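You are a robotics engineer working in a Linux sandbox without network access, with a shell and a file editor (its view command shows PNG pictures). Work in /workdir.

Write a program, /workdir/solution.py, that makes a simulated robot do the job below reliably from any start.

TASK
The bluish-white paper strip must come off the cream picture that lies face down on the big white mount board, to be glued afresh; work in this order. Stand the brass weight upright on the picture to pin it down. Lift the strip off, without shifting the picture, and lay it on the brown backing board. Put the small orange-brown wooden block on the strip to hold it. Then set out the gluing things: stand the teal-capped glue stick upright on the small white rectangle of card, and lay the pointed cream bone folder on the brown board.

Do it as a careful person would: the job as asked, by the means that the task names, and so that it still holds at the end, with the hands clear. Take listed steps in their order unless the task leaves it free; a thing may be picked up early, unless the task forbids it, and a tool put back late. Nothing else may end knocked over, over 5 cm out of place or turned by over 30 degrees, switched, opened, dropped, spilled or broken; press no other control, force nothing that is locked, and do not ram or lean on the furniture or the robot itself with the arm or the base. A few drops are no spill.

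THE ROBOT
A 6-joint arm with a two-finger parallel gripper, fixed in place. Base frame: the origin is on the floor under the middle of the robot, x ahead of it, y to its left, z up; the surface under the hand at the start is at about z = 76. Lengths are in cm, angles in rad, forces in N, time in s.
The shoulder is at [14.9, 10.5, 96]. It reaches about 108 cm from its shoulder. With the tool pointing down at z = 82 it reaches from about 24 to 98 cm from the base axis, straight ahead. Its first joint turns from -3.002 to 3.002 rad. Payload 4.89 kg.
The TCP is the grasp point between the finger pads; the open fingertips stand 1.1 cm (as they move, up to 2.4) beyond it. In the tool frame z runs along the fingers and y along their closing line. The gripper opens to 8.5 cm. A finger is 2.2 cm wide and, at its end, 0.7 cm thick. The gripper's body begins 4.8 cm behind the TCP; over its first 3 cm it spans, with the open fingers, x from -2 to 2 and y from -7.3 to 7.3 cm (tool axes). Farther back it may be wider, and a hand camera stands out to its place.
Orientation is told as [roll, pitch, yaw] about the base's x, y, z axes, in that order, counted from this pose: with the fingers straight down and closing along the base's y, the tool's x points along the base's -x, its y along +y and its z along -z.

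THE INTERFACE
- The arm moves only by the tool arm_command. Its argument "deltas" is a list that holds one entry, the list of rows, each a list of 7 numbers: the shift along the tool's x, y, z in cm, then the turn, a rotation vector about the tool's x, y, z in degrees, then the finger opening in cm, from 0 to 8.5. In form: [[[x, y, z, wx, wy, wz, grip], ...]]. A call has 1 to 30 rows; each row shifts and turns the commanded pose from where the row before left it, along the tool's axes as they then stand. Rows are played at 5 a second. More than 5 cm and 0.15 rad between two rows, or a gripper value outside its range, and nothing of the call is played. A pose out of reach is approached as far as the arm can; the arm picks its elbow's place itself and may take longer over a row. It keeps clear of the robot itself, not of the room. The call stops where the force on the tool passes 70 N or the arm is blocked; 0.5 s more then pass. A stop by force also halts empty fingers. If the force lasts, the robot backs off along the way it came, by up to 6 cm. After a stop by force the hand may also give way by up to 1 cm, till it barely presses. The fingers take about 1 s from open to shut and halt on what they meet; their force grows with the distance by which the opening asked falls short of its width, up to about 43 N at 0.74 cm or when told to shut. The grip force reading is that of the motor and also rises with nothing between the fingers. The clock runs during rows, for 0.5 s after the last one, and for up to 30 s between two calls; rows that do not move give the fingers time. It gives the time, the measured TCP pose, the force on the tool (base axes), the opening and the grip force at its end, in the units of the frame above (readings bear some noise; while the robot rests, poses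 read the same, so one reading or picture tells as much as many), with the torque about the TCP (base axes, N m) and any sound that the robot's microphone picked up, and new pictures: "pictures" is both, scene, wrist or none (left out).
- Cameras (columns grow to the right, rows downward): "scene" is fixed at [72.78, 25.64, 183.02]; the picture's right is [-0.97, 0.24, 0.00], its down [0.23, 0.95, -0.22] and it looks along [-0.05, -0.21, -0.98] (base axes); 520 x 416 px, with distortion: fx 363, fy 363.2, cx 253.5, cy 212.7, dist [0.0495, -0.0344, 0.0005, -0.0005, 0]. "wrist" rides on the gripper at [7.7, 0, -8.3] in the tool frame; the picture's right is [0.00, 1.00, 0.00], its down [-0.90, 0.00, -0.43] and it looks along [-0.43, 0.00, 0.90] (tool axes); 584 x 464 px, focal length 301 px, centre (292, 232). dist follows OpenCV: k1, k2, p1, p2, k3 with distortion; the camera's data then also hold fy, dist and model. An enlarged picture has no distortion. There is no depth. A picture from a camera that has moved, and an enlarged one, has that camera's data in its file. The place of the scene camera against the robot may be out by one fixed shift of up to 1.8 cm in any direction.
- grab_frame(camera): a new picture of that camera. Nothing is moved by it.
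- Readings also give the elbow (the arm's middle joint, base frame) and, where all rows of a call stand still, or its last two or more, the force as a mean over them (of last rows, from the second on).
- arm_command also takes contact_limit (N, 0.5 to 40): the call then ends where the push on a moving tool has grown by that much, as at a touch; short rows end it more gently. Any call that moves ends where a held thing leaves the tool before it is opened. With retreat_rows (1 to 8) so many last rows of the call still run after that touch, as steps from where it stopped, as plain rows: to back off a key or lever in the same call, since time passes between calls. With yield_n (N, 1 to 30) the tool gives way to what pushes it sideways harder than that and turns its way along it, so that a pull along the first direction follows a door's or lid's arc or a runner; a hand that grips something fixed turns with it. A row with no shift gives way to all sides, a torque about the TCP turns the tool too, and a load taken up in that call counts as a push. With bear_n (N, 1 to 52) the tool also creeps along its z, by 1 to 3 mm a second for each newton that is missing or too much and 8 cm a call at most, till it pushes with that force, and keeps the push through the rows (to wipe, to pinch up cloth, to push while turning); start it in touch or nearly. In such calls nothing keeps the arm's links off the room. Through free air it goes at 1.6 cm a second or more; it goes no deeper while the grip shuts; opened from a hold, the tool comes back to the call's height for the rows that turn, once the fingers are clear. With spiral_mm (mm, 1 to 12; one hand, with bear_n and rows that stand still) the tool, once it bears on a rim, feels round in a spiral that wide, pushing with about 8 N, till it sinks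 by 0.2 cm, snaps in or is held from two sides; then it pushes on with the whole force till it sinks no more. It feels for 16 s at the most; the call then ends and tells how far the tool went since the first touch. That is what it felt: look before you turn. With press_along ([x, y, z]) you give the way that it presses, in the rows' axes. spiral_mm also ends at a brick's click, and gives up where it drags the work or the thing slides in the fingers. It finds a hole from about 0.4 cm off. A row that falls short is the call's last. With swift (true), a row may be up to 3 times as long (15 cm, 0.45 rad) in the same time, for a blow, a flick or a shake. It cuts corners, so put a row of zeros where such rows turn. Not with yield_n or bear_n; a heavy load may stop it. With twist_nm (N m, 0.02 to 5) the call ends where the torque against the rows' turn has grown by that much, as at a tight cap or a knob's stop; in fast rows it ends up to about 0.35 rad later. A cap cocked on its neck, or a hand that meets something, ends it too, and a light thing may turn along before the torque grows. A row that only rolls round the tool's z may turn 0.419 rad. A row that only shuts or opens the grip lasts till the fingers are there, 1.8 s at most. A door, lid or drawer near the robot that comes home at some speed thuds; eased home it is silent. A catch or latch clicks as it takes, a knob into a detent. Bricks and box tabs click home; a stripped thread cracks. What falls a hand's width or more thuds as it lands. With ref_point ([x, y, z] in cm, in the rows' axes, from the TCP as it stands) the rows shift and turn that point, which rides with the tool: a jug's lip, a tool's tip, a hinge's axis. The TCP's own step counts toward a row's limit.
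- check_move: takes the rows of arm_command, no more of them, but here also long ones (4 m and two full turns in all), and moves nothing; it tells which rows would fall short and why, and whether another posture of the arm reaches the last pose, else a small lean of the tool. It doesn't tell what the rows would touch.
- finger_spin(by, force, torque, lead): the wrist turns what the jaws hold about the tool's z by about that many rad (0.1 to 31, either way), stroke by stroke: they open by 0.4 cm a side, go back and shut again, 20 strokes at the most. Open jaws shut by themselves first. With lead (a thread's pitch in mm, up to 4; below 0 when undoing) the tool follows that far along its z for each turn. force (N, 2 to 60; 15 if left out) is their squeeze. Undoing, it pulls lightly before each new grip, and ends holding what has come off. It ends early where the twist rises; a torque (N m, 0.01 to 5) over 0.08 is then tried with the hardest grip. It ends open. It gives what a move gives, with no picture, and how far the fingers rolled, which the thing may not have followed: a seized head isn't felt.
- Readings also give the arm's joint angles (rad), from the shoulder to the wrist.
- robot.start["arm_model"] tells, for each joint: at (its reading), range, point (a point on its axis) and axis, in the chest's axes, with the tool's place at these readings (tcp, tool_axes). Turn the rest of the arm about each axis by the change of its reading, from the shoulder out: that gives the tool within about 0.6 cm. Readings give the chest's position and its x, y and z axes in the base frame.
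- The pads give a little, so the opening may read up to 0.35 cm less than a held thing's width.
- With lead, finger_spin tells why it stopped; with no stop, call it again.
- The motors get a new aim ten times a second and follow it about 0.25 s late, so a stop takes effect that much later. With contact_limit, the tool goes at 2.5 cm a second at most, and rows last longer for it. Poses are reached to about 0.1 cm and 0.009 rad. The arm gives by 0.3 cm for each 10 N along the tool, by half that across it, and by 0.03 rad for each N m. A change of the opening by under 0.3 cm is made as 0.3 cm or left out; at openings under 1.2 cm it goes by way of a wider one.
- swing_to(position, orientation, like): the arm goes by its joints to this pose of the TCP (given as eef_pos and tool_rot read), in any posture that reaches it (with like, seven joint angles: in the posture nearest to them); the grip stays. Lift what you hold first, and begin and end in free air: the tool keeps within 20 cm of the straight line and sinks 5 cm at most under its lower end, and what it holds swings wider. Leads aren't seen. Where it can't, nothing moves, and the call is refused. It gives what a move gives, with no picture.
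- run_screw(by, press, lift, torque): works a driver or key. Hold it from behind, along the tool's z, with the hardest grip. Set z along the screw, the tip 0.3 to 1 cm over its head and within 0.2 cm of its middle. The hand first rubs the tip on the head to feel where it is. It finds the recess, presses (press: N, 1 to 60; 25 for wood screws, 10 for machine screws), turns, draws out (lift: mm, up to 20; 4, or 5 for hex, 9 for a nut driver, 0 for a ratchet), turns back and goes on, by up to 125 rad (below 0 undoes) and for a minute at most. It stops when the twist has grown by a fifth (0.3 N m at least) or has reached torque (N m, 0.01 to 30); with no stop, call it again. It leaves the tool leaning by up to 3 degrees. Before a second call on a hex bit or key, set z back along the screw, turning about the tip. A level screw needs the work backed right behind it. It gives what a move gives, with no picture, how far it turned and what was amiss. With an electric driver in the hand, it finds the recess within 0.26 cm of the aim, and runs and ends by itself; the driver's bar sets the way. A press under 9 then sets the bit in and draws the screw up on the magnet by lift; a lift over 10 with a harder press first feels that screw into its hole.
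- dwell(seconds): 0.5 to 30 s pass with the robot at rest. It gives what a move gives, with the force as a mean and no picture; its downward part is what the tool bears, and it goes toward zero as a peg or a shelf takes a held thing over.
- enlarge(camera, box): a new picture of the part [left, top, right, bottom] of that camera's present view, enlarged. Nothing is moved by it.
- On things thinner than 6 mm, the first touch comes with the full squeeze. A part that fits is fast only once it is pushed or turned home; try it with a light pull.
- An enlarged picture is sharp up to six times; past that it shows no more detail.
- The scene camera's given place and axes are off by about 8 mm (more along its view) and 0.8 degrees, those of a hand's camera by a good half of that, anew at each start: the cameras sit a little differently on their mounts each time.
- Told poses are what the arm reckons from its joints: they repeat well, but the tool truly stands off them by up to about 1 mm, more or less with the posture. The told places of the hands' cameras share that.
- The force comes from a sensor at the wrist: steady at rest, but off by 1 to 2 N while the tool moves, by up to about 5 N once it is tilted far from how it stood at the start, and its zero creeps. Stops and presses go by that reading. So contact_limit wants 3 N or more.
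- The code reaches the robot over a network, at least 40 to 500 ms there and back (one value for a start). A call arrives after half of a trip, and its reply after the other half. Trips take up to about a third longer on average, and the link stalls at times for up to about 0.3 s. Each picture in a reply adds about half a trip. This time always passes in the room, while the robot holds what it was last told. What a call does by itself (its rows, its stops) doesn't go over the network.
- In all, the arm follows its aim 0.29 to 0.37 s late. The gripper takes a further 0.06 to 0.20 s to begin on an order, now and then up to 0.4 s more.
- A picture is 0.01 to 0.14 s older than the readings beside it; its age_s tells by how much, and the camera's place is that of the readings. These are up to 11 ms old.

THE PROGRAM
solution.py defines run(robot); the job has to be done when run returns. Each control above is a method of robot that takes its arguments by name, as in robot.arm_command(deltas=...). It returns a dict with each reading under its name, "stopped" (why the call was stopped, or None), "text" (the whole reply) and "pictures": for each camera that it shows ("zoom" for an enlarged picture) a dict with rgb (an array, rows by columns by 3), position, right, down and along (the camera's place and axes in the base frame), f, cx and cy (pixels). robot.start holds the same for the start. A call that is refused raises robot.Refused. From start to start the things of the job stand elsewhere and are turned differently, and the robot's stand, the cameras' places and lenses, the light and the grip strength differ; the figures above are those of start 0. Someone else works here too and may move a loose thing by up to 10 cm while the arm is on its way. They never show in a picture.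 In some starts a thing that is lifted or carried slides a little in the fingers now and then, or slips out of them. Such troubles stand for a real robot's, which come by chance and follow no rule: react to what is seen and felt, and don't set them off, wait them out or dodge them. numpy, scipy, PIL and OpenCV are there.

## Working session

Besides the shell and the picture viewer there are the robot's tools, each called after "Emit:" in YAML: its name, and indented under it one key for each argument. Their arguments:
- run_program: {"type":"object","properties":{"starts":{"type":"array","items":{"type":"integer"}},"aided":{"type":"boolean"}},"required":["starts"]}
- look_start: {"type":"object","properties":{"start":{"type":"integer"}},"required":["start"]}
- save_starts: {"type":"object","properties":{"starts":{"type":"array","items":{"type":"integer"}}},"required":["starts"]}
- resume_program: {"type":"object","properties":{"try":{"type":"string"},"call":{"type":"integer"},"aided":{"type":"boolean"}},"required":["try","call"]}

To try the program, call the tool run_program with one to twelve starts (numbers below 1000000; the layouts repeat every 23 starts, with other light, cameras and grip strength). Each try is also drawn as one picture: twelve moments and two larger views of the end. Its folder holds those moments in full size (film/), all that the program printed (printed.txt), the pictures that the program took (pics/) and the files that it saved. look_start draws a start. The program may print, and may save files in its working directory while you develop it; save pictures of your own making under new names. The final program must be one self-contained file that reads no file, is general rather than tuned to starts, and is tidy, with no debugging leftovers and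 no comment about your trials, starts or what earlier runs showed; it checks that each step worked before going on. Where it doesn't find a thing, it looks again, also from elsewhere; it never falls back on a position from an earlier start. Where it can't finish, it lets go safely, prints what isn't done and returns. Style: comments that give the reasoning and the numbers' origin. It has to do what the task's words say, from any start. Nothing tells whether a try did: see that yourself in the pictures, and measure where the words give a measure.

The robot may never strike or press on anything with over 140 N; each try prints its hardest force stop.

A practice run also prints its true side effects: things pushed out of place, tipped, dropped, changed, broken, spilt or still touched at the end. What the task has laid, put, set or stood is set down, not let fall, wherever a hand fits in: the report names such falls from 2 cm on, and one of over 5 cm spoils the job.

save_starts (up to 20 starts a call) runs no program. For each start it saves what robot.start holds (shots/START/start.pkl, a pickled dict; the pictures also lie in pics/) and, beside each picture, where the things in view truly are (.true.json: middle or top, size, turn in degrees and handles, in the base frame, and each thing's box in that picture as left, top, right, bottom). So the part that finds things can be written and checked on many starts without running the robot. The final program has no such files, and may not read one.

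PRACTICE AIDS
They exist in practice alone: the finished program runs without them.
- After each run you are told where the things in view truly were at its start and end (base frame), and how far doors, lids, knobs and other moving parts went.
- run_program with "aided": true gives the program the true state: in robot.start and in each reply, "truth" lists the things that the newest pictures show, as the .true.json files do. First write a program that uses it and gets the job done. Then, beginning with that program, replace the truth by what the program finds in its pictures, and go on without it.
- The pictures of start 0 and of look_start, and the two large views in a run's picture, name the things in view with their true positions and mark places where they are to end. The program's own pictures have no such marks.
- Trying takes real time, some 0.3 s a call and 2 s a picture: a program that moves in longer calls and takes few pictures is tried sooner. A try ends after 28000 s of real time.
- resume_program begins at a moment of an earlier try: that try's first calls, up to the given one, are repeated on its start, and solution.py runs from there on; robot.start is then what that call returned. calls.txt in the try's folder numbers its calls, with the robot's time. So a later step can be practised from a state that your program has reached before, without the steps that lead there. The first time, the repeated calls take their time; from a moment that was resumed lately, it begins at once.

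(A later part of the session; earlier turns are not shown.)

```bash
            if pose is not None:
                best, limit = grasp, cost + rest
        if best is None:
            raise Unfinished(f"there is no room to take the {thing.name} and set it down")
        return best

    # ------------------------------------------------------------ picking and placing

    def approach(self, name, grasps, spots, hover):
        """Hover over a thing, lined up for the best grasp. The thing is measured once more
        from there, and the grasp chosen anew if it has been moved meanwhile."""
        for _ in range(ATTEMPTS):
            thing = self.known[name]
            grasp = self.best_grasp(thing, grasps(thing), spots())
            self.arm.move(self.arm.drawn_in(grasp.pose.at_z(hover)))
            if name not in self.snap():
                self.locate(name)
                continue
            now = self.known[name]
            now.angle = thing.angle + (0 if now.is_round else wrap(now.angle - thing.angle, np.pi))
            grasp.pose = grasp.pose.carried(thing, now)
            if (np.linalg.norm(now.xy - thing.xy) < 1.5 and abs(now.angle - thing.angle) < 0.2
                    and np.isfinite(self.pose_cost(grasp.pose, grasp.opening, self.obstacles(name)))):
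                return now, grasp
        raise Unfinished(f"the {name} can't be lined up with")

    def descend(self, pose, gap):
        """Go down to `gap` over a pose. False if something was met on the way."""
        upper = pose.at_z(max(pose.p[2] + gap + 2, TABLE + 8))
        return ((self.arm.pose.p[2] < upper.p[2] + 1 or self.arm.move(upper, step=0.7, contact_limit=6))
                and self.arm.move(pose.shifted(z=gap), step=0.5, contact_limit=6))

    def holds(self, thing):
        """Whether the fingers are held apart by about the thing's width."""
        return abs(self.arm.width - thing.width + 0.1) < 0.45 and self.arm.width > self.arm.opening + 0.12

    def let_go(self, opening):
        self.arm.fingers(opening, opening)
        self.held = None
        self.rise()

    def pick(self, thing, grasp):
        """Go down round a thing and grip it. Leaves the pose of the grip in `grasp`."""
        arm = self.arm
        arm.fingers(grasp.opening)
        if thing.height < 2:
            # A low thing is gripped right over the table, so feel for the table. The
            # fingertips come out as they shut; that and 0.1 cm is left under them.
            lift = tip_length(thing.width) - tip_length(grasp.opening) + 0.1
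            if not (self.descend(grasp.pose, 1.0) and arm.touch(2.0)) or arm.pose.p[2] > grasp.pose.p[2] + 0.3:
                return False
            level = arm.pose.p[2] + lift
            for _ in range(3):  # the first step only takes the push off
                if abs(level - arm.pose.p[2]) > 0.05:
                    arm.shift_z(level - arm.pose.p[2])
        elif not self.descend(grasp.pose, 0.0):
            return False
        # Asking 0.5 cm under its width squeezes the thin cap with some 25 N instead of 43.
        squeeze = thing.width - 0.5 if thing.name == "glue" else 0.0
        arm.fingers(*np.linspace(grasp.opening, thing.width, 5)[1:], squeeze, squeeze)
        grasp.pose = grasp.pose.at_z(arm.pose.p[2])
        self.held = (thing.name, (solid(thing, 0.3) - grasp.pose.p) @ grasp.pose.axes)
        return self.holds(thing)

    def carry(self, thing, grasp, spots, onto, z):
        """Take the held thing over its destination at this height and look again, in case
        the destination has been moved. Returns the pose for setting it down, or None."""
        self.rise(z)
        pose = None
        for _ in range(ATTEMPTS):
            if not self.holds(thing):
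                break
            last, (_, pose) = pose, self.best_spot(thing, grasp, spots(), self.obstacles(thing.name))
            if pose is None:
                raise Unfinished(f"there is no room for the {thing.name} on the {onto}")
            if last is not None and np.linalg.norm(pose.p - last.p) < 2 and abs(wrap(pose.yaw - last.yaw)) < 0.3:
                return pose
            self.known[thing.name] = replace(thing, xy=pose.p[:2])
            if self.arm.move(self.arm.drawn_in(pose.at_z(z))) and self.holds(thing) and onto not in self.snap():
                self.locate(onto)
        return pose if self.holds(thing) else None

    def transfer(self, name, onto, spots, in_place):
        """Set a thing down at one of `spots()` on the thing `onto`, until `in_place` is
        seen to hold for it."""
        for _ in range(ATTEMPTS):
            self.locate(name)
            thing, grasp = self.approach(name, self.grasps, spots, HOVER + 5 * (name == "glue"))
            set_down = False
            if self.pick(thing, grasp):
                pose = self.carry(thing, grasp, spots, onto, HOVER)
                # It may have slid down in the fingers, so the last 2 cm go by feel.
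                if pose is not None:
                    set_down = (not self.descend(pose, 2.0) or self.arm.touch(3.5)) and self.holds(thing)
            self.let_go(grasp.opening)
            if set_down and in_place(self.locate(name, HOVER + 5)):
                return
        raise Unfinished(f"the {name} did not get onto the {onto}")

    # ------------------------------------------------------------ the steps

    def picture_spots(self):
        """The picture lies in the middle of the mount board, 16.4 cm wide, with the strip
        along one edge. The weight goes near its middle, 1.2 cm or more from the strip."""
        mount, strip = self.known["mount"], self.known["strip"]
        spots = []
        for u, v in product((0, 2, -2, 4, -4, 6, -6), (0, 0.7, -0.7, 1.5, -1.5, 3, -3)):
            xy = mount.world((u, v))
            gap = -strip.depth(xy) - SIZE["weight"][0] / 2
            if gap > 1.2:
                cost = 0.15 * abs(u) + 0.2 * abs(v) + max(0.0, 2 - gap)
                spots += [(cost, Thing.at("weight", xy, angle)) for angle in np.arange(12) * np.pi / 6]
        return spots

    def on_picture(self, weight):
        # The picture's half sizes are 14.1 and 8.2 cm; the weight's radius is 2.5.
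        return bool(np.all(np.abs(self.known["mount"].local(weight.xy)) < (11.0, 5.2)))

    def stand_weight(self):
        self.locate("strip")
        self.transfer("weight", "mount", self.picture_spots,
                      lambda weight: self.on_picture(weight) and self.known["strip"].depth(weight.xy) < -2.7)

    def pinches(self, strip):
        """The strip lies flat, so it is pinched up from above with the fingers closing
        along its length, at its middle so that the two halves hang alike."""
        for side, offset in product((1, -1), (0.0, 2.0, -2.0, 4.0, -4.0)):
            p = np.r_[strip.world((offset, 0)), TABLE + strip.height + tip_length(PINCH)]
            yield Grasp(Pose(p, strip.angle + side * np.pi / 2), PINCH, abs(offset))

    def strip_pose(self, strip, grasp):
        """Where to lay the strip: lengthwise on the brown board, leaving the near third
        free for the folder. The paper bends, so the tool may lean to reach a far board."""
        board = self.known["board"]
        away = np.sign(unit(self.arm.bearing(board.xy)) @ board.axes[1])
        obstacles = self.obstacles("strip")
        options = []
        for u, v, flip, lean in product((0, 1, -1), (2, 0.5, -1, -2), (0, np.pi), (0, 1, -1, 2, -2, 3, -3, 4, -4)):
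            spot = replace(strip, xy=board.world((u, away * v)), angle=board.angle + flip)
            pose = replace(grasp.pose.carried(strip, spot), lean=0.09 * lean)
            if self.arm.reaches(pose.shifted(z=STRIP_HANG - 2)):
                cost = 0.3 * abs(u) + 0.2 * (2 - v) + abs(lean) + self.pose_cost(pose, PINCH, obstacles)
                options.append((cost, len(options), pose))
        if not options or np.isinf(min(options)[0]):
            raise Unfinished("the brown board is out of reach")
        return min(options)[2]

    def holds_strip(self):
        """Two layers of the strip read 0.17 cm, empty fingers 0."""
        return self.arm.width > 0.06

    def pinch(self, grasp):
        """Press the fingertips on the strip and shut them; it buckles up between them."""
        arm = self.arm
        arm.fingers(PINCH)
        if not (self.descend(grasp.pose, 0.8) and arm.touch(1.8)):
            return False
        arm.fingers(*[PINCH] * 4, bear_n=5)
        arm.fingers(*np.arange(PINCH - 0.5, 0, -0.5), 0, 0, 0, bear_n=5)
        arm.fingers(0)
        return self.holds_strip()

    def lay(self, pose):
        """Lower the hanging strip slowly, so that its ends slide outward, and let go."""
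        arm = self.arm
        arm.move(pose.shifted(z=STRIP_HANG - 2), step=2)
        if arm.move(pose.shifted(z=1.2), step=0.8):
            arm.touch(2.5)
        if not self.holds_strip():
            return False
        self.ridge = arm.pose.p[:2]
        arm.fingers(1.5, 2.2, 3.0, PINCH, PINCH)
        return True

    def on_board(self, thing, margin=0.0):
        return self.known["board"].depth(thing.outline()).min() > margin

    def move_strip(self):
        self.locate("board")
        for _ in range(ATTEMPTS):
            self.locate("strip")
            strip, grasp = self.approach("strip", self.pinches, lambda: [(0.0, self.known["strip"])], HOVER + 4)
            self.strip_pose(strip, grasp)  # raises before the strip is touched
            laid = False
            if self.pinch(grasp):
                hanging = np.array(list(product((-2.8, 2.8), (-9, 9), (0, STRIP_HANG))))
                self.held = ("strip", hanging)
                # High enough for its ends to pass over the glue stick.
                z = TABLE + SIZE["glue"][2] + STRIP_HANG + 0.8
                self.arm.shift_z(3, step=0.5)
                self.arm.shift_z(STRIP_HANG - 4, step=1.2)
                self.rise(z)
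                if self.holds_strip():
                    pose = self.strip_pose(strip, grasp)
                    self.known["strip"] = replace(strip, xy=pose.p[:2])
                    if self.arm.move(self.arm.drawn_in(pose.at_z(z)), step=2.5) and self.holds_strip():
                        self.snap()
                        laid = self.lay(self.strip_pose(strip, grasp))
            self.let_go(PINCH)
            if laid and self.on_board(self.locate("strip"), -1.0):
                return
        raise Unfinished("the strip did not get onto the brown board")

    def strip_spots(self):
        """Flat parts of the strip, clear of the ridge that the pinch has left. Lengthwise
        the block rests on it entirely; crosswise is for when reach demands it."""
        strip = self.known["strip"]
        ridge = strip.local(self.ridge)[0]
        spots = []
        for u, turn in product(np.arange(-10, 10.1), np.radians([0, 20, -20, 45, -45, 90])):
            reach = SIZE["block"][0] / 2 * np.cos(turn) + SIZE["block"][1] / 2 * abs(np.sin(turn))
            if abs(u - ridge) - reach > 2.5 and abs(u) + reach < 13.2:
                cost = 0.1 * abs(u) + 2.5 * abs(np.sin(turn))
                spots += [(cost, Thing.at("block", strip.world((u, 0)), strip.angle + turn + flip))
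                          for flip in (0, np.pi)]
        return spots

    def on_strip(self, block):
        return self.known["strip"].depth(block.xy) > 1.0

    def put_block(self):
        self.transfer("block", "strip", self.strip_spots, self.on_strip)

    def card_spots(self):
        """The card's middle, or a little along it if that gives the hand more room for
        taking the folder afterwards."""
        card, folder = self.known["card"], self.known["folder"]
        spots = []
        for u in (0, 2, -2, 4, -4):
            xy = card.world((u, 0))
            cost = 0.2 * abs(u) + 0.5 * max(0.0, 10 - np.linalg.norm(xy - folder.xy))
            spots += [(cost, Thing.at("glue", xy, angle)) for angle in np.arange(12) * np.pi / 6]
        return spots

    def on_card(self, glue):
        return glue.is_round and self.known["card"].depth(glue.xy) > glue.width / 2 + 0.3

    def stand_glue(self):
        self.locate("card")
        self.transfer("glue", "card", self.card_spots, self.on_card)

    def board_spots(self):
        """Places on the brown board with room both from its edges and from the strip."""
        board, strip = self.known["board"], self.known["strip"]
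        spots = []
        for u, v, turn in product(np.arange(-10, 10.1, 2), np.arange(-9.5, 10, 0.5), (0, 0.3, -0.3, 0.7, -0.7)):
            spot = Thing.at("folder", board.world((u, v)), board.angle + turn)
            outline = spot.outline()
            room = min(board.depth(outline).min(), -strip.depth(outline).max())
            if room > 0.7:
                cost = max(0.0, 3 - room) + 0.03 * abs(u) + abs(turn)
                spots += [(cost, spot), (cost, replace(spot, angle=spot.angle + np.pi))]
        return spots

    def lay_folder(self):
        self.transfer("folder", "board", self.board_spots, self.on_board)


PINCH = 4.2


def run(robot):
    job = Job(robot)
    steps = [("stand the weight on the picture", job.stand_weight),
             ("lay the strip on the brown board", job.move_strip),
             ("put the block on the strip", job.put_block),
             ("stand the glue stick on the card", job.stand_glue),
             ("lay the bone folder on the brown board", job.lay_folder)]
    try:
        job.survey()
        while steps:
            steps[0][1]()
            steps.pop(0)
    except (Unfinished, robot.Refused) as trouble:
        print(f"Stopped: {trouble}. Not done: " + "; ".join(text for text, _ in steps))
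    job.rise(SURVEY)
E
python3 - <<'E'
s=open('/workdir/dev/p3_job.py').read()
s=s.replace('''        return abs(self.arm.width - thing.width + 0.1)''','''        return abs(self.arm.width - thing.width + 0.1)''')
open('/workdir/dev/p3_job.py','w').write(s)
E
cat > dev/hook.py <<'E'


# ---- development only
import pickle as _pk, time as _tm
_N={'board':'brown backing board','card':'mount board offcut','weight':'brass paper weight','block':'pine offcut','glue':'glue stick','folder':'bone folder','mount':'white mount board','strip':"picture's paper strip"}
_T={}; _LOG=open('log.txt','w'); _V=[]
def _p(*a): print(*a,file=_LOG,flush=True)
def _r(x): return np.round(np.array(x,float),2).tolist()
class _Spy:
    def __init__(s,r):
        s._r=r; s.start=r.start; s.Refused=r.Refused; s.n=0
        for t in r.start.get('truth') or []: _T[t['name']]=t
    def __getattr__(s,k):
        f=getattr(s._r,k)
        def g(**kw):
            rep=f(**kw); s.n+=1
            for t in rep.get('truth') or []:
                o=_T.get(t['name']); _T[t['name']]=t
                if o and t['name']=='watercolour picture' and np.abs(np.array(o['own_corners'])-t['own_corners']).max()>0.11: _p('      picture moved',t['own_corners'][::2])
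                if o and 'tilt' in t and (np.abs(np.array(o['centre'])-t['centre']).max()>0.15 or o.get('tilt')!=t['tilt']): _p('      T',t['name'],t['centre'],t.get('yaw'),'tilt',t['tilt'])
            if k=='arm_command':
                _p('   #%d t%.0f n%d'%(s.n,rep['t'],len(kw['deltas'][0])),rep['eef_pos'],_r(rep['tool_rot']),'F',rep['ft_force'],'w',rep['width'],'gf',rep['gripper_force'],{a:b for a,b in kw.items() if a not in('deltas','pictures')} or '',(rep['stopped'] or '')[:90],rep.get('sound',''))
            return rep
        return g
def _wrapm(name,after=None):
    f=getattr(Job,name)
    def g(self,*a,**k):
        _p(name,*[x if isinstance(x,str) else '' for x in a]); t0=_tm.process_time()
        r=f(self,*a,**k)
        if after: after(self,r,a)
        return r
    setattr(Job,name,g)
def _snap(self,seen,a):
    out=[]
    for n in sorted(seen):
        t=self.known[n]; e=''
        if _N[n] in _T: e='e%.2f'%np.linalg.norm(t.xy-_T[_N[n]]['centre'][:2])
        out.append('%s(%.1f,%.1f) s%.2f %s'%(n,*t.xy,getattr(t,'score',0),e))
    _p('  view',len(_V),'|'.join(out))
    _V.append(dict(picture=self.view.picture,hidden=np.packbits(self.view.hidden),fix=self.fix['wrist'].copy(),truth=dict(_T),known={n:dict(t.__dict__) for n,t in self.known.items()},seen=seen,held=self.held))
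_wrapm('snap',_snap)
_wrapm('survey',lambda s,r,a:_p('  fix',_r(s.fix['wrist'][:3]),_r(np.degrees(s.fix['wrist'][3:])),_r(s.fix['scene'][:3])))
_wrapm('best_grasp',lambda s,g,a:_p('  grasp',_r(g.pose.p),'yaw %.2f lean %.2f cost %.2f'%(g.pose.yaw,g.pose.lean,g.cost),'room %.1f'%g.pose.clearance(g.opening,s.obstacles(a[0].name))))
_C={}
def _cnt(n):
    def f(s,r,a):
        k=n+(':'+a[0].name if n=='pick' else ''); _C[k]=_C.get(k,'')+('+' if r else '-')
    return f
for _n in ('pick','pinch','lay'): _wrapm(_n,_cnt(_n))
for _n in ('locate','carry','let_go','stand_weight','move_strip','put_block','stand_glue','lay_folder'): _wrapm(_n)
_run=run
def run(robot):
    try: _run(_Spy(robot))
    finally:
        _pk.dump(_V,open('views.pkl','wb')); print(_C)
E
cat > build.sh <<'E'
#!/bin/sh
cd /workdir; cat dev/p1_vision.py dev/p2_arm.py dev/p3_job.py > dev/sol.py
if [ "$1" = final ]; then cp dev/sol.py solution.py; else cat dev/sol.py dev/hook.py > solution.py; fi
python3 -c "import ast;ast.parse(open('solution.py').read())"
E
chmod +x build.sh; ./build.sh; python3 tmp/t1.py 0 80; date
```

```text
23 card err -1.0 0
2.6481802463531494
mount 80 err [1.8 3.7] score [0.59 0.84 0.84 0.87 0.93]
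board 80 err [1.8 4.2] score [0.71 0.81 0.82 0.84 0.93]
card 79 err [1.7 4. ] score [0.76 0.8  0.83 0.86 0.92]
weight 80 err [1.8 3.8] score [0.62 0.68 0.72 0.76 0.87]
block 80 err [1.7 3.8] score [0.64 0.68 0.71 0.74 0.81]
glue 80 err [1.8 4. ] score [0. 0. 0. 0. 0.]
folder 80 err [1.7 3.8] score [0.76 0.77 0.77 0.78 0.81]
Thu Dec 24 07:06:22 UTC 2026
```

Emit:
run_program:
  starts: [0]
  aided: true

```text
start 0: the program ran to its end; ended at 278 s after 127 calls; force stops 0; side effects: none; picture: runs/012_start0/film.png
truly, at the start (base frame, cm): brass paper weight middle [68.5, -2.3, 78.2], turned 161.0 degrees; watercolour picture middle [87.5, -27.0, 76.1], its own corners [[96.3, -40.8, 76.2], [95.2, -12.6, 76.2], [78.8, -13.2, 76.2], [79.9, -41.5, 76.2]], 100% lying open; picture's paper strip middle [80.7, -27.5, 76.2], its own corners [[84.2, -42.1, 76.3], [81.9, -12.5, 76.3], [77.2, -12.8, 76.2], [79.5, -42.5, 76.2]], 100% lying open; brown backing board middle [88.5, 28.7, 76.1], turned -102.0 degrees; pine offcut middle [65.4, -20.0, 76.7], turned -49.0 degrees; glue stick middle [61.0, -11.3, 80.8], turned 128.0 degrees; mount board offcut middle [51.2, -33.9, 76.1], turned -21.0 degrees; bone folder middle [66.3, -33.6, 76.3], turned -163.0 degrees; green pencil middle [49.5, -11.5, 76.4], turned 74.0 degrees; left turn button middle [59.7, 3.1, 79.2], turned to 0.0 degrees (shut 0.0, open 90.0); far turn button middle [46.0, 20.9, 79.2], turned to 0.0 degrees (shut 0.0, open 90.0)
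truly, at the end (base frame, cm): brass paper weight middle [87.2, -26.8, 78.2], turned -138.0 degrees; watercolour picture middle [87.6, -27.0, 76.1], its own corners [[96.3, -40.9, 76.2], [95.2, -12.6, 76.2], [78.9, -13.2, 76.2], [79.9, -41.5, 76.2]], 100% lying open; picture's paper strip middle [90.5, 29.0, 76.4], its own corners [[89.8, 15.1, 76.4], [95.8, 41.8, 76.4], [91.3, 42.9, 76.3], [85.2, 16.0, 76.3]], 100% lying open; brown backing board middle [88.5, 28.7, 76.1], turned -102.0 degrees; pine offcut middle [88.9, 21.8, 77.0], turned 77.0 degrees; glue stick middle [51.0, -33.8, 81.0], turned 98.0 degrees; mount board offcut middle [51.2, -33.9, 76.1], turned -21.0 degrees; bone folder middle [81.1, 30.3, 76.6], turned -103.0 degrees; near turn button middle [70.9, 23.3, 79.2], turned to 0.0 degrees (shut 0.0, open 90.0); filler sheet middle [58.5, 22.1, 78.5], its own corners [[68.0, 6.6, 78.5], [68.0, 37.6, 78.5], [49.0, 37.6, 78.5], [49.0, 6.6, 78.5]], 100% lying open; white window mat middle [58.5, 22.1, 78.4], turned 90.0 degrees; clear acrylic pane middle [58.5, 22.1, 78.2], turned 90.0 degrees; pine picture frame middle [58.5, 22.1, 77.5], turned 90.0 degrees; right turn button middle [57.3, 41.1, 79.2], turned to 0.0 degrees (shut 0.0, open 90.0); far turn button middle [46.0, 20.9, 79.2], turned to 0.0 degrees (shut 0.0, open 90.0)
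truly, parts that move: left turn button turns from 0 (shut) to 90 (open) degrees: 0 at the start, 0 to 0 on the way, 0 at the end; far turn button turns from 0 (shut) to 90 (open) degrees: 0 at the start, 0 to 0 on the way, 0 at the end; near turn button turns from 0 (shut) to 90 (open) degrees: 0 at the start, 0 to 0 on the way, 0 at the end; right turn button turns from 0 (shut) to 90 (open) degrees: 0 at the start, 0 to 0 on the way, 0 at the end
{'pick:weight': '+', 'pinch': '+', 'lay': '+', 'pick:block': '+', 'pick:glue': '+', 'pick:folder': '+'}
```

```bash
cd /workdir; ls runs/012_start0; L=$(find runs/012_start0 -name log.txt); grep -E "view|fix|grasp |picture moved" $L | cut -c1-260; sed -n '/^pinch/,/^locate/p' $L | cut -c1-170; sed -n '/^lay_folder/,$p' $L | grep -v view | cut -c1-170
```

```text
calls.txt
film
film.png
log.txt
pics
printed.txt
solution.py
views.pkl
  view 0 mount(87.1,-26.9) s0.96 e0.34
  view 1 mount(87.3,-27.1) s0.97 e0.33
  view 2 mount(87.2,-26.3) s0.98 e0.56
  fix [-0.02, 0.25, -0.52] [-0.14, 0.13, 0.2] [-0.05, 0.98, 1.27]
  view 3 folder(66.1,-33.6) s0.92 e0.19|mount(87.3,-26.8) s0.99 e0.08
  view 4 block(65.3,-20.0) s0.92 e0.09|folder(66.0,-33.6) s0.91 e0.32|glue(61.0,-11.6) s0.00 e0.26|mount(87.1,-26.8) s0.98 e0.29|strip(80.4,-27.6) s0.90 e0.34|weight(68.4,-2.3) s0.96 e0.06
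best_grasp   
  grasp [68.44, -2.28, 78.59] yaw 4.97 lean 0.00 cost 0.00 room 2.8
  view 5 block(65.7,-20.4) s0.77 e0.49|weight(68.5,-2.4) s0.88 e0.08
  view 6 mount(87.3,-26.8) s0.96 e0.07|strip(80.6,-27.5) s0.94 e0.06
  view 7 mount(87.4,-26.9) s0.96 e0.06|strip(80.7,-27.6) s0.95 e0.12|weight(87.1,-26.8) s0.97 e0.11
  view 8 board(88.3,28.7) s0.96 e0.18
  view 9 folder(66.2,-33.6) s0.94 e0.14|mount(87.4,-26.9) s0.96 e0.09|strip(80.7,-27.6) s0.95 e0.14|weight(87.0,-26.8) s0.96 e0.25
best_grasp   
  grasp [80.66, -27.63, 78.4] yaw 0.08 lean 0.00 cost 0.00 room 2.3
  view 10 mount(87.4,-26.9) s0.96 e0.10|strip(80.7,-27.7) s0.94 e0.15|weight(86.9,-26.8) s0.96 e0.27
  view 11 
  view 12 board(88.3,28.7) s0.80 e0.15|strip(90.3,28.0) s0.90 e1.03
  view 13 block(65.4,-20.1) s0.93 e0.07|card(51.1,-33.8) s0.93 e0.08|folder(66.2,-33.7) s0.83 e0.18|glue(61.1,-11.1) s0.00 e0.22|mount(87.3,-27.0) s0.95 e0.20|weight(86.4,-26.8) s0.80 e0.82
best_grasp   
  grasp [65.65, -20.31, 78.7] yaw 5.43 lean -0.17 cost 1.02 room 2.8
  view 14 block(65.4,-20.1) s0.97 e0.12|card(51.2,-33.8) s0.94 e0.08|glue(61.1,-11.0) s0.00 e0.26
  view 15 
  view 16 board(88.3,28.7) s0.80 e0.16|strip(90.2,28.0) s0.88 e1.07
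  view 17 block(88.9,21.9) s0.97 e0.12|board(88.4,28.7) s0.82 e0.12|strip(90.2,28.0) s0.76 e1.07
  view 18 card(51.2,-34.0) s0.93 e0.08|folder(66.2,-33.8) s0.85 e0.23|glue(60.7,-12.0) s0.00 e0.80
  view 19 card(51.1,-33.8) s0.91 e0.14|folder(66.2,-33.7) s0.78 e0.15|glue(61.3,-11.5) s0.00 e0.32|weight(85.9,-26.4) s0.78 e1.34
best_grasp   
  grasp [61.26, -11.48, 84.38] yaw 6.02 lean 0.00 cost 0.00 room 9.9
  view 20 card(51.1,-33.8) s0.94 e0.09|folder(66.3,-33.8) s0.78 e0.22|glue(61.3,-11.4) s0.00 e0.30|weight(85.3,-26.0) s0.91 e2.03
  view 21 card(51.2,-34.0) s0.94 e0.06
  view 22 card(51.2,-33.9) s0.74 e0.04|folder(66.3,-33.8) s0.78 e0.22|glue(51.7,-34.4) s0.00 e0.92
  view 23 card(51.3,-33.9) s0.87 e0.06|folder(66.3,-33.7) s0.85 e0.11|mount(87.4,-27.0) s0.98 e0.18
best_grasp   
  grasp [66.27, -33.7, 78.54] yaw 0.30 lean 0.00 cost 0.00 room 3.5
  view 24 folder(66.3,-33.7) s0.85 e0.07|weight(85.4,-27.5) s0.87 e1.97
  view 25 block(88.9,21.8) s0.96 e0.03|strip(90.1,28.0) s0.77 e1.08
  view 26 block(89.0,21.8) s0.92 e0.07|board(88.3,28.7) s0.86 e0.15|strip(90.5,28.9) s0.64 e0.10
  view 27 block(88.9,21.7) s0.91 e0.12|board(88.3,28.7) s0.77 e0.22|folder(81.1,30.3) s0.85 e0.02|strip(90.6,29.8) s0.74 e0.86
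pinch 
   #36 t78 n1 [80.59, -27.6, 94.53] [-0.0, 0.0, 0.08] F [0.2, -0.7, 0.5] w 4.24 gf 0.1   
   #37 t82 n16 [80.76, -27.64, 83.97] [-0.0, -0.0, 0.09] F [-0.1, 0.4, 1.0] w 4.24 gf 0.0 {'contact_limit': 6}  
   #38 t85 n10 [80.72, -27.6, 79.17] [0.0, -0.01, 0.08] F [0.4, 0.0, -0.1] w 4.24 gf 0.0 {'contact_limit': 6}  
   #39 t88 n18 [80.7, -27.58, 78.44] [0.0, -0.01, 0.08] F [0.1, 0.1, 1.1] w 4.24 gf 0.2 {'contact_limit': 3} stopped in row 9: the force on the tool changed by as much as
   #40 t89 n4 [80.71, -27.58, 78.43] [0.0, -0.01, 0.08] F [-0.7, 0.7, 4.8] w 4.24 gf 0.2 {'bear_n': 5}  
   #41 t97 n11 [80.71, -27.65, 78.64] [0.01, -0.0, 0.09] F [0.9, 0.4, 4.3] w 0.17 gf 13.9 {'bear_n': 5}  
   #42 t98 n1 [80.71, -27.65, 78.64] [0.01, -0.0, 0.09] F [1.2, 0.3, 4.5] w 0.17 gf 13.3   
   #43 t100 n6 [80.67, -27.61, 81.25] [0.01, -0.0, 0.09] F [0.3, -0.1, 0.0] w 0.17 gf 13.3   
   #44 t102 n8 [80.69, -27.6, 90.77] [0.01, -0.0, 0.09] F [0.4, -0.3, -0.9] w 0.17 gf 13.3   
   #45 t103 n3 [80.63, -27.57, 100.0] [0.01, -0.0, 0.09] F [0.1, -0.5, -0.4] w 0.17 gf 13.1   
   #46 t109 n24 [88.18, 27.48, 99.81] [-0.0, -0.0, -0.22] F [0.4, 0.3, 0.4] w 0.17 gf 13.6   
snap
  view 11 
lay 
   #48 t111 n6 [90.34, 28.24, 89.94] [0.0, 0.0, -0.22] F [0.4, -0.3, -0.1] w 0.17 gf 13.5   
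   #49 t115 n13 [90.29, 28.22, 79.56] [-0.0, 0.0, -0.22] F [0.5, 0.4, 0.2] w 0.17 gf 13.2   
   #50 t117 n25 [90.23, 28.33, 78.78] [-0.0, 0.0, -0.22] F [0.4, -0.1, 1.2] w 0.17 gf 13.8 {'contact_limit': 3} stopped in row 11: the force on the tool changed by as muc
   #51 t120 n5 [90.23, 28.32, 78.79] [-0.0, 0.0, -0.22] F [0.2, -0.2, 0.5] w 4.2 gf 0.1   
let_go 
   #52 t121 n2 [90.23, 28.32, 78.79] [-0.0, 0.0, -0.22] F [0.4, -0.3, 0.2] w 4.2 gf 0.1   
   #53 t122 n3 [90.25, 28.31, 83.98] [-0.0, 0.0, -0.22] F [0.5, 0.1, -0.3] w 4.2 gf 0.2   
   #54 t123 n2 [90.16, 28.24, 90.48] [-0.0, 0.0, -0.22] F [1.0, -0.1, -0.6] w 4.2 gf 0.2   
locate strip
lay_folder
locate folder
   #101 t223 n5 [66.29, -33.87, 100.94] [0.0, 0.0, -0.51] F [0.1, 0.6, -0.5] w 8.53 gf 0.1   
snap
best_grasp   
  grasp [66.27, -33.7, 78.54] yaw 0.30 lean 0.00 cost 0.00 room 3.5
   #103 t226 n7 [66.29, -33.73, 90.45] [0.01, 0.0, 0.3] F [0.1, 0.4, -0.3] w 8.53 gf 0.0   
snap
pick  
   #105 t228 n1 [66.28, -33.74, 90.49] [0.0, 0.0, 0.3] F [0.1, 0.4, -0.5] w 3.99 gf 0.1   
   #106 t232 n10 [66.23, -33.66, 84.03] [-0.0, -0.0, 0.29] F [0.4, 0.2, -0.1] w 3.99 gf 0.1 {'contact_limit': 6}  
   #107 t234 n9 [66.26, -33.66, 79.49] [-0.0, -0.0, 0.3] F [0.2, 0.3, 0.6] w 3.99 gf 0.0 {'contact_limit': 6}  
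   #108 t238 n20 [66.23, -33.67, 78.24] [-0.0, -0.0, 0.3] F [0.0, -0.1, 0.8] w 3.99 gf 0.3 {'contact_limit': 3} stopped in row 17: the force on the tool changed by as muc
   #109 t239 n1 [66.25, -33.7, 78.44] [-0.0, -0.0, 0.3] F [0.6, 0.2, 0.1] w 3.99 gf 0.1   
   #110 t240 n1 [66.24, -33.68, 78.56] [-0.0, -0.0, 0.3] F [0.5, 0.6, -0.9] w 3.99 gf 0.1   
   #111 t241 n1 [66.24, -33.68, 78.54] [-0.0, -0.0, 0.3] F [0.8, 0.5, -1.2] w 3.99 gf 0.1   
   #112 t243 n6 [66.23, -33.69, 78.54] [-0.0, -0.0, 0.3] F [-0.4, -0.1, 2.1] w 2.21 gf 42.8   
carry    board 
      T bone folder [66.3, -33.7, 81.7] -163.0 tilt 0
   #113 t244 n3 [66.22, -33.68, 83.96] [-0.0, -0.0, 0.3] F [0.7, 0.0, -0.9] w 2.21 gf 42.7   
      T bone folder [66.4, -33.7, 88.2] -163.0 tilt 0
   #114 t245 n2 [66.3, -33.72, 90.46] [-0.0, 0.0, 0.3] F [0.2, -0.1, -1.3] w 2.21 gf 42.9   
      T bone folder [81.3, 30.4, 88.3] -103.0 tilt 1
   #115 t250 n21 [81.28, 30.39, 90.58] [0.0, -0.0, 1.34] F [0.1, -0.1, -0.5] w 2.21 gf 42.6   
snap
locate board
      T bone folder [85.2, 27.6, 98.9] -160.0 tilt 9
   #117 t254 n9 [84.77, 27.47, 101.07] [-0.0, -0.15, 0.34] F [-0.5, 0.1, -1.5] w 2.21 gf 42.9   
snap
      T bone folder [81.1, 30.5, 81.7] -103.0 tilt 0
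   #119 t263 n26 [81.06, 30.45, 83.92] [0.0, -0.0, 1.35] F [0.6, -0.4, -0.6] w 2.21 gf 42.4 {'contact_limit': 6}  
      T bone folder [81.1, 30.4, 78.4] -103.0 tilt 0
   #120 t265 n7 [81.03, 30.35, 80.61] [0.0, -0.0, 1.34] F [-0.2, 0.2, -0.6] w 2.21 gf 42.7 {'contact_limit': 6}  
      T bone folder [81.1, 30.3, 76.6] -103.0 tilt 0
   #121 t270 n30 [81.02, 30.3, 78.86] [0.0, -0.0, 1.34] F [0.1, 0.4, 0.1] w 2.21 gf 43.1 {'contact_limit': 3} stopped in row 21: the force on the tool changed by as much 
let_go 
   #122 t271 n2 [81.02, 30.3, 78.86] [0.0, -0.0, 1.34] F [0.2, -0.2, -0.1] w 4.07 gf 0.0   
   #123 t272 n3 [81.02, 30.28, 83.97] [0.0, -0.0, 1.34] F [0.7, 0.3, -0.5] w 4.07 gf 0.2   
   #124 t273 n2 [81.05, 30.39, 90.42] [0.0, -0.0, 1.34] F [-0.2, 0.5, -1.0] w 4.07 gf 0.1   
locate folder 
   #125 t276 n8 [81.1, 30.38, 95.49] [-0.0, 0.0, 0.39] F [-0.5, -0.5, -0.8] w 8.48 gf 0.1   
snap
   #127 t278 n2 [81.09, 30.37, 100.99] [-0.0, 0.0, 0.39] F [0.1, 0.0, -0.5] w 8.48 gf 0.1   
```

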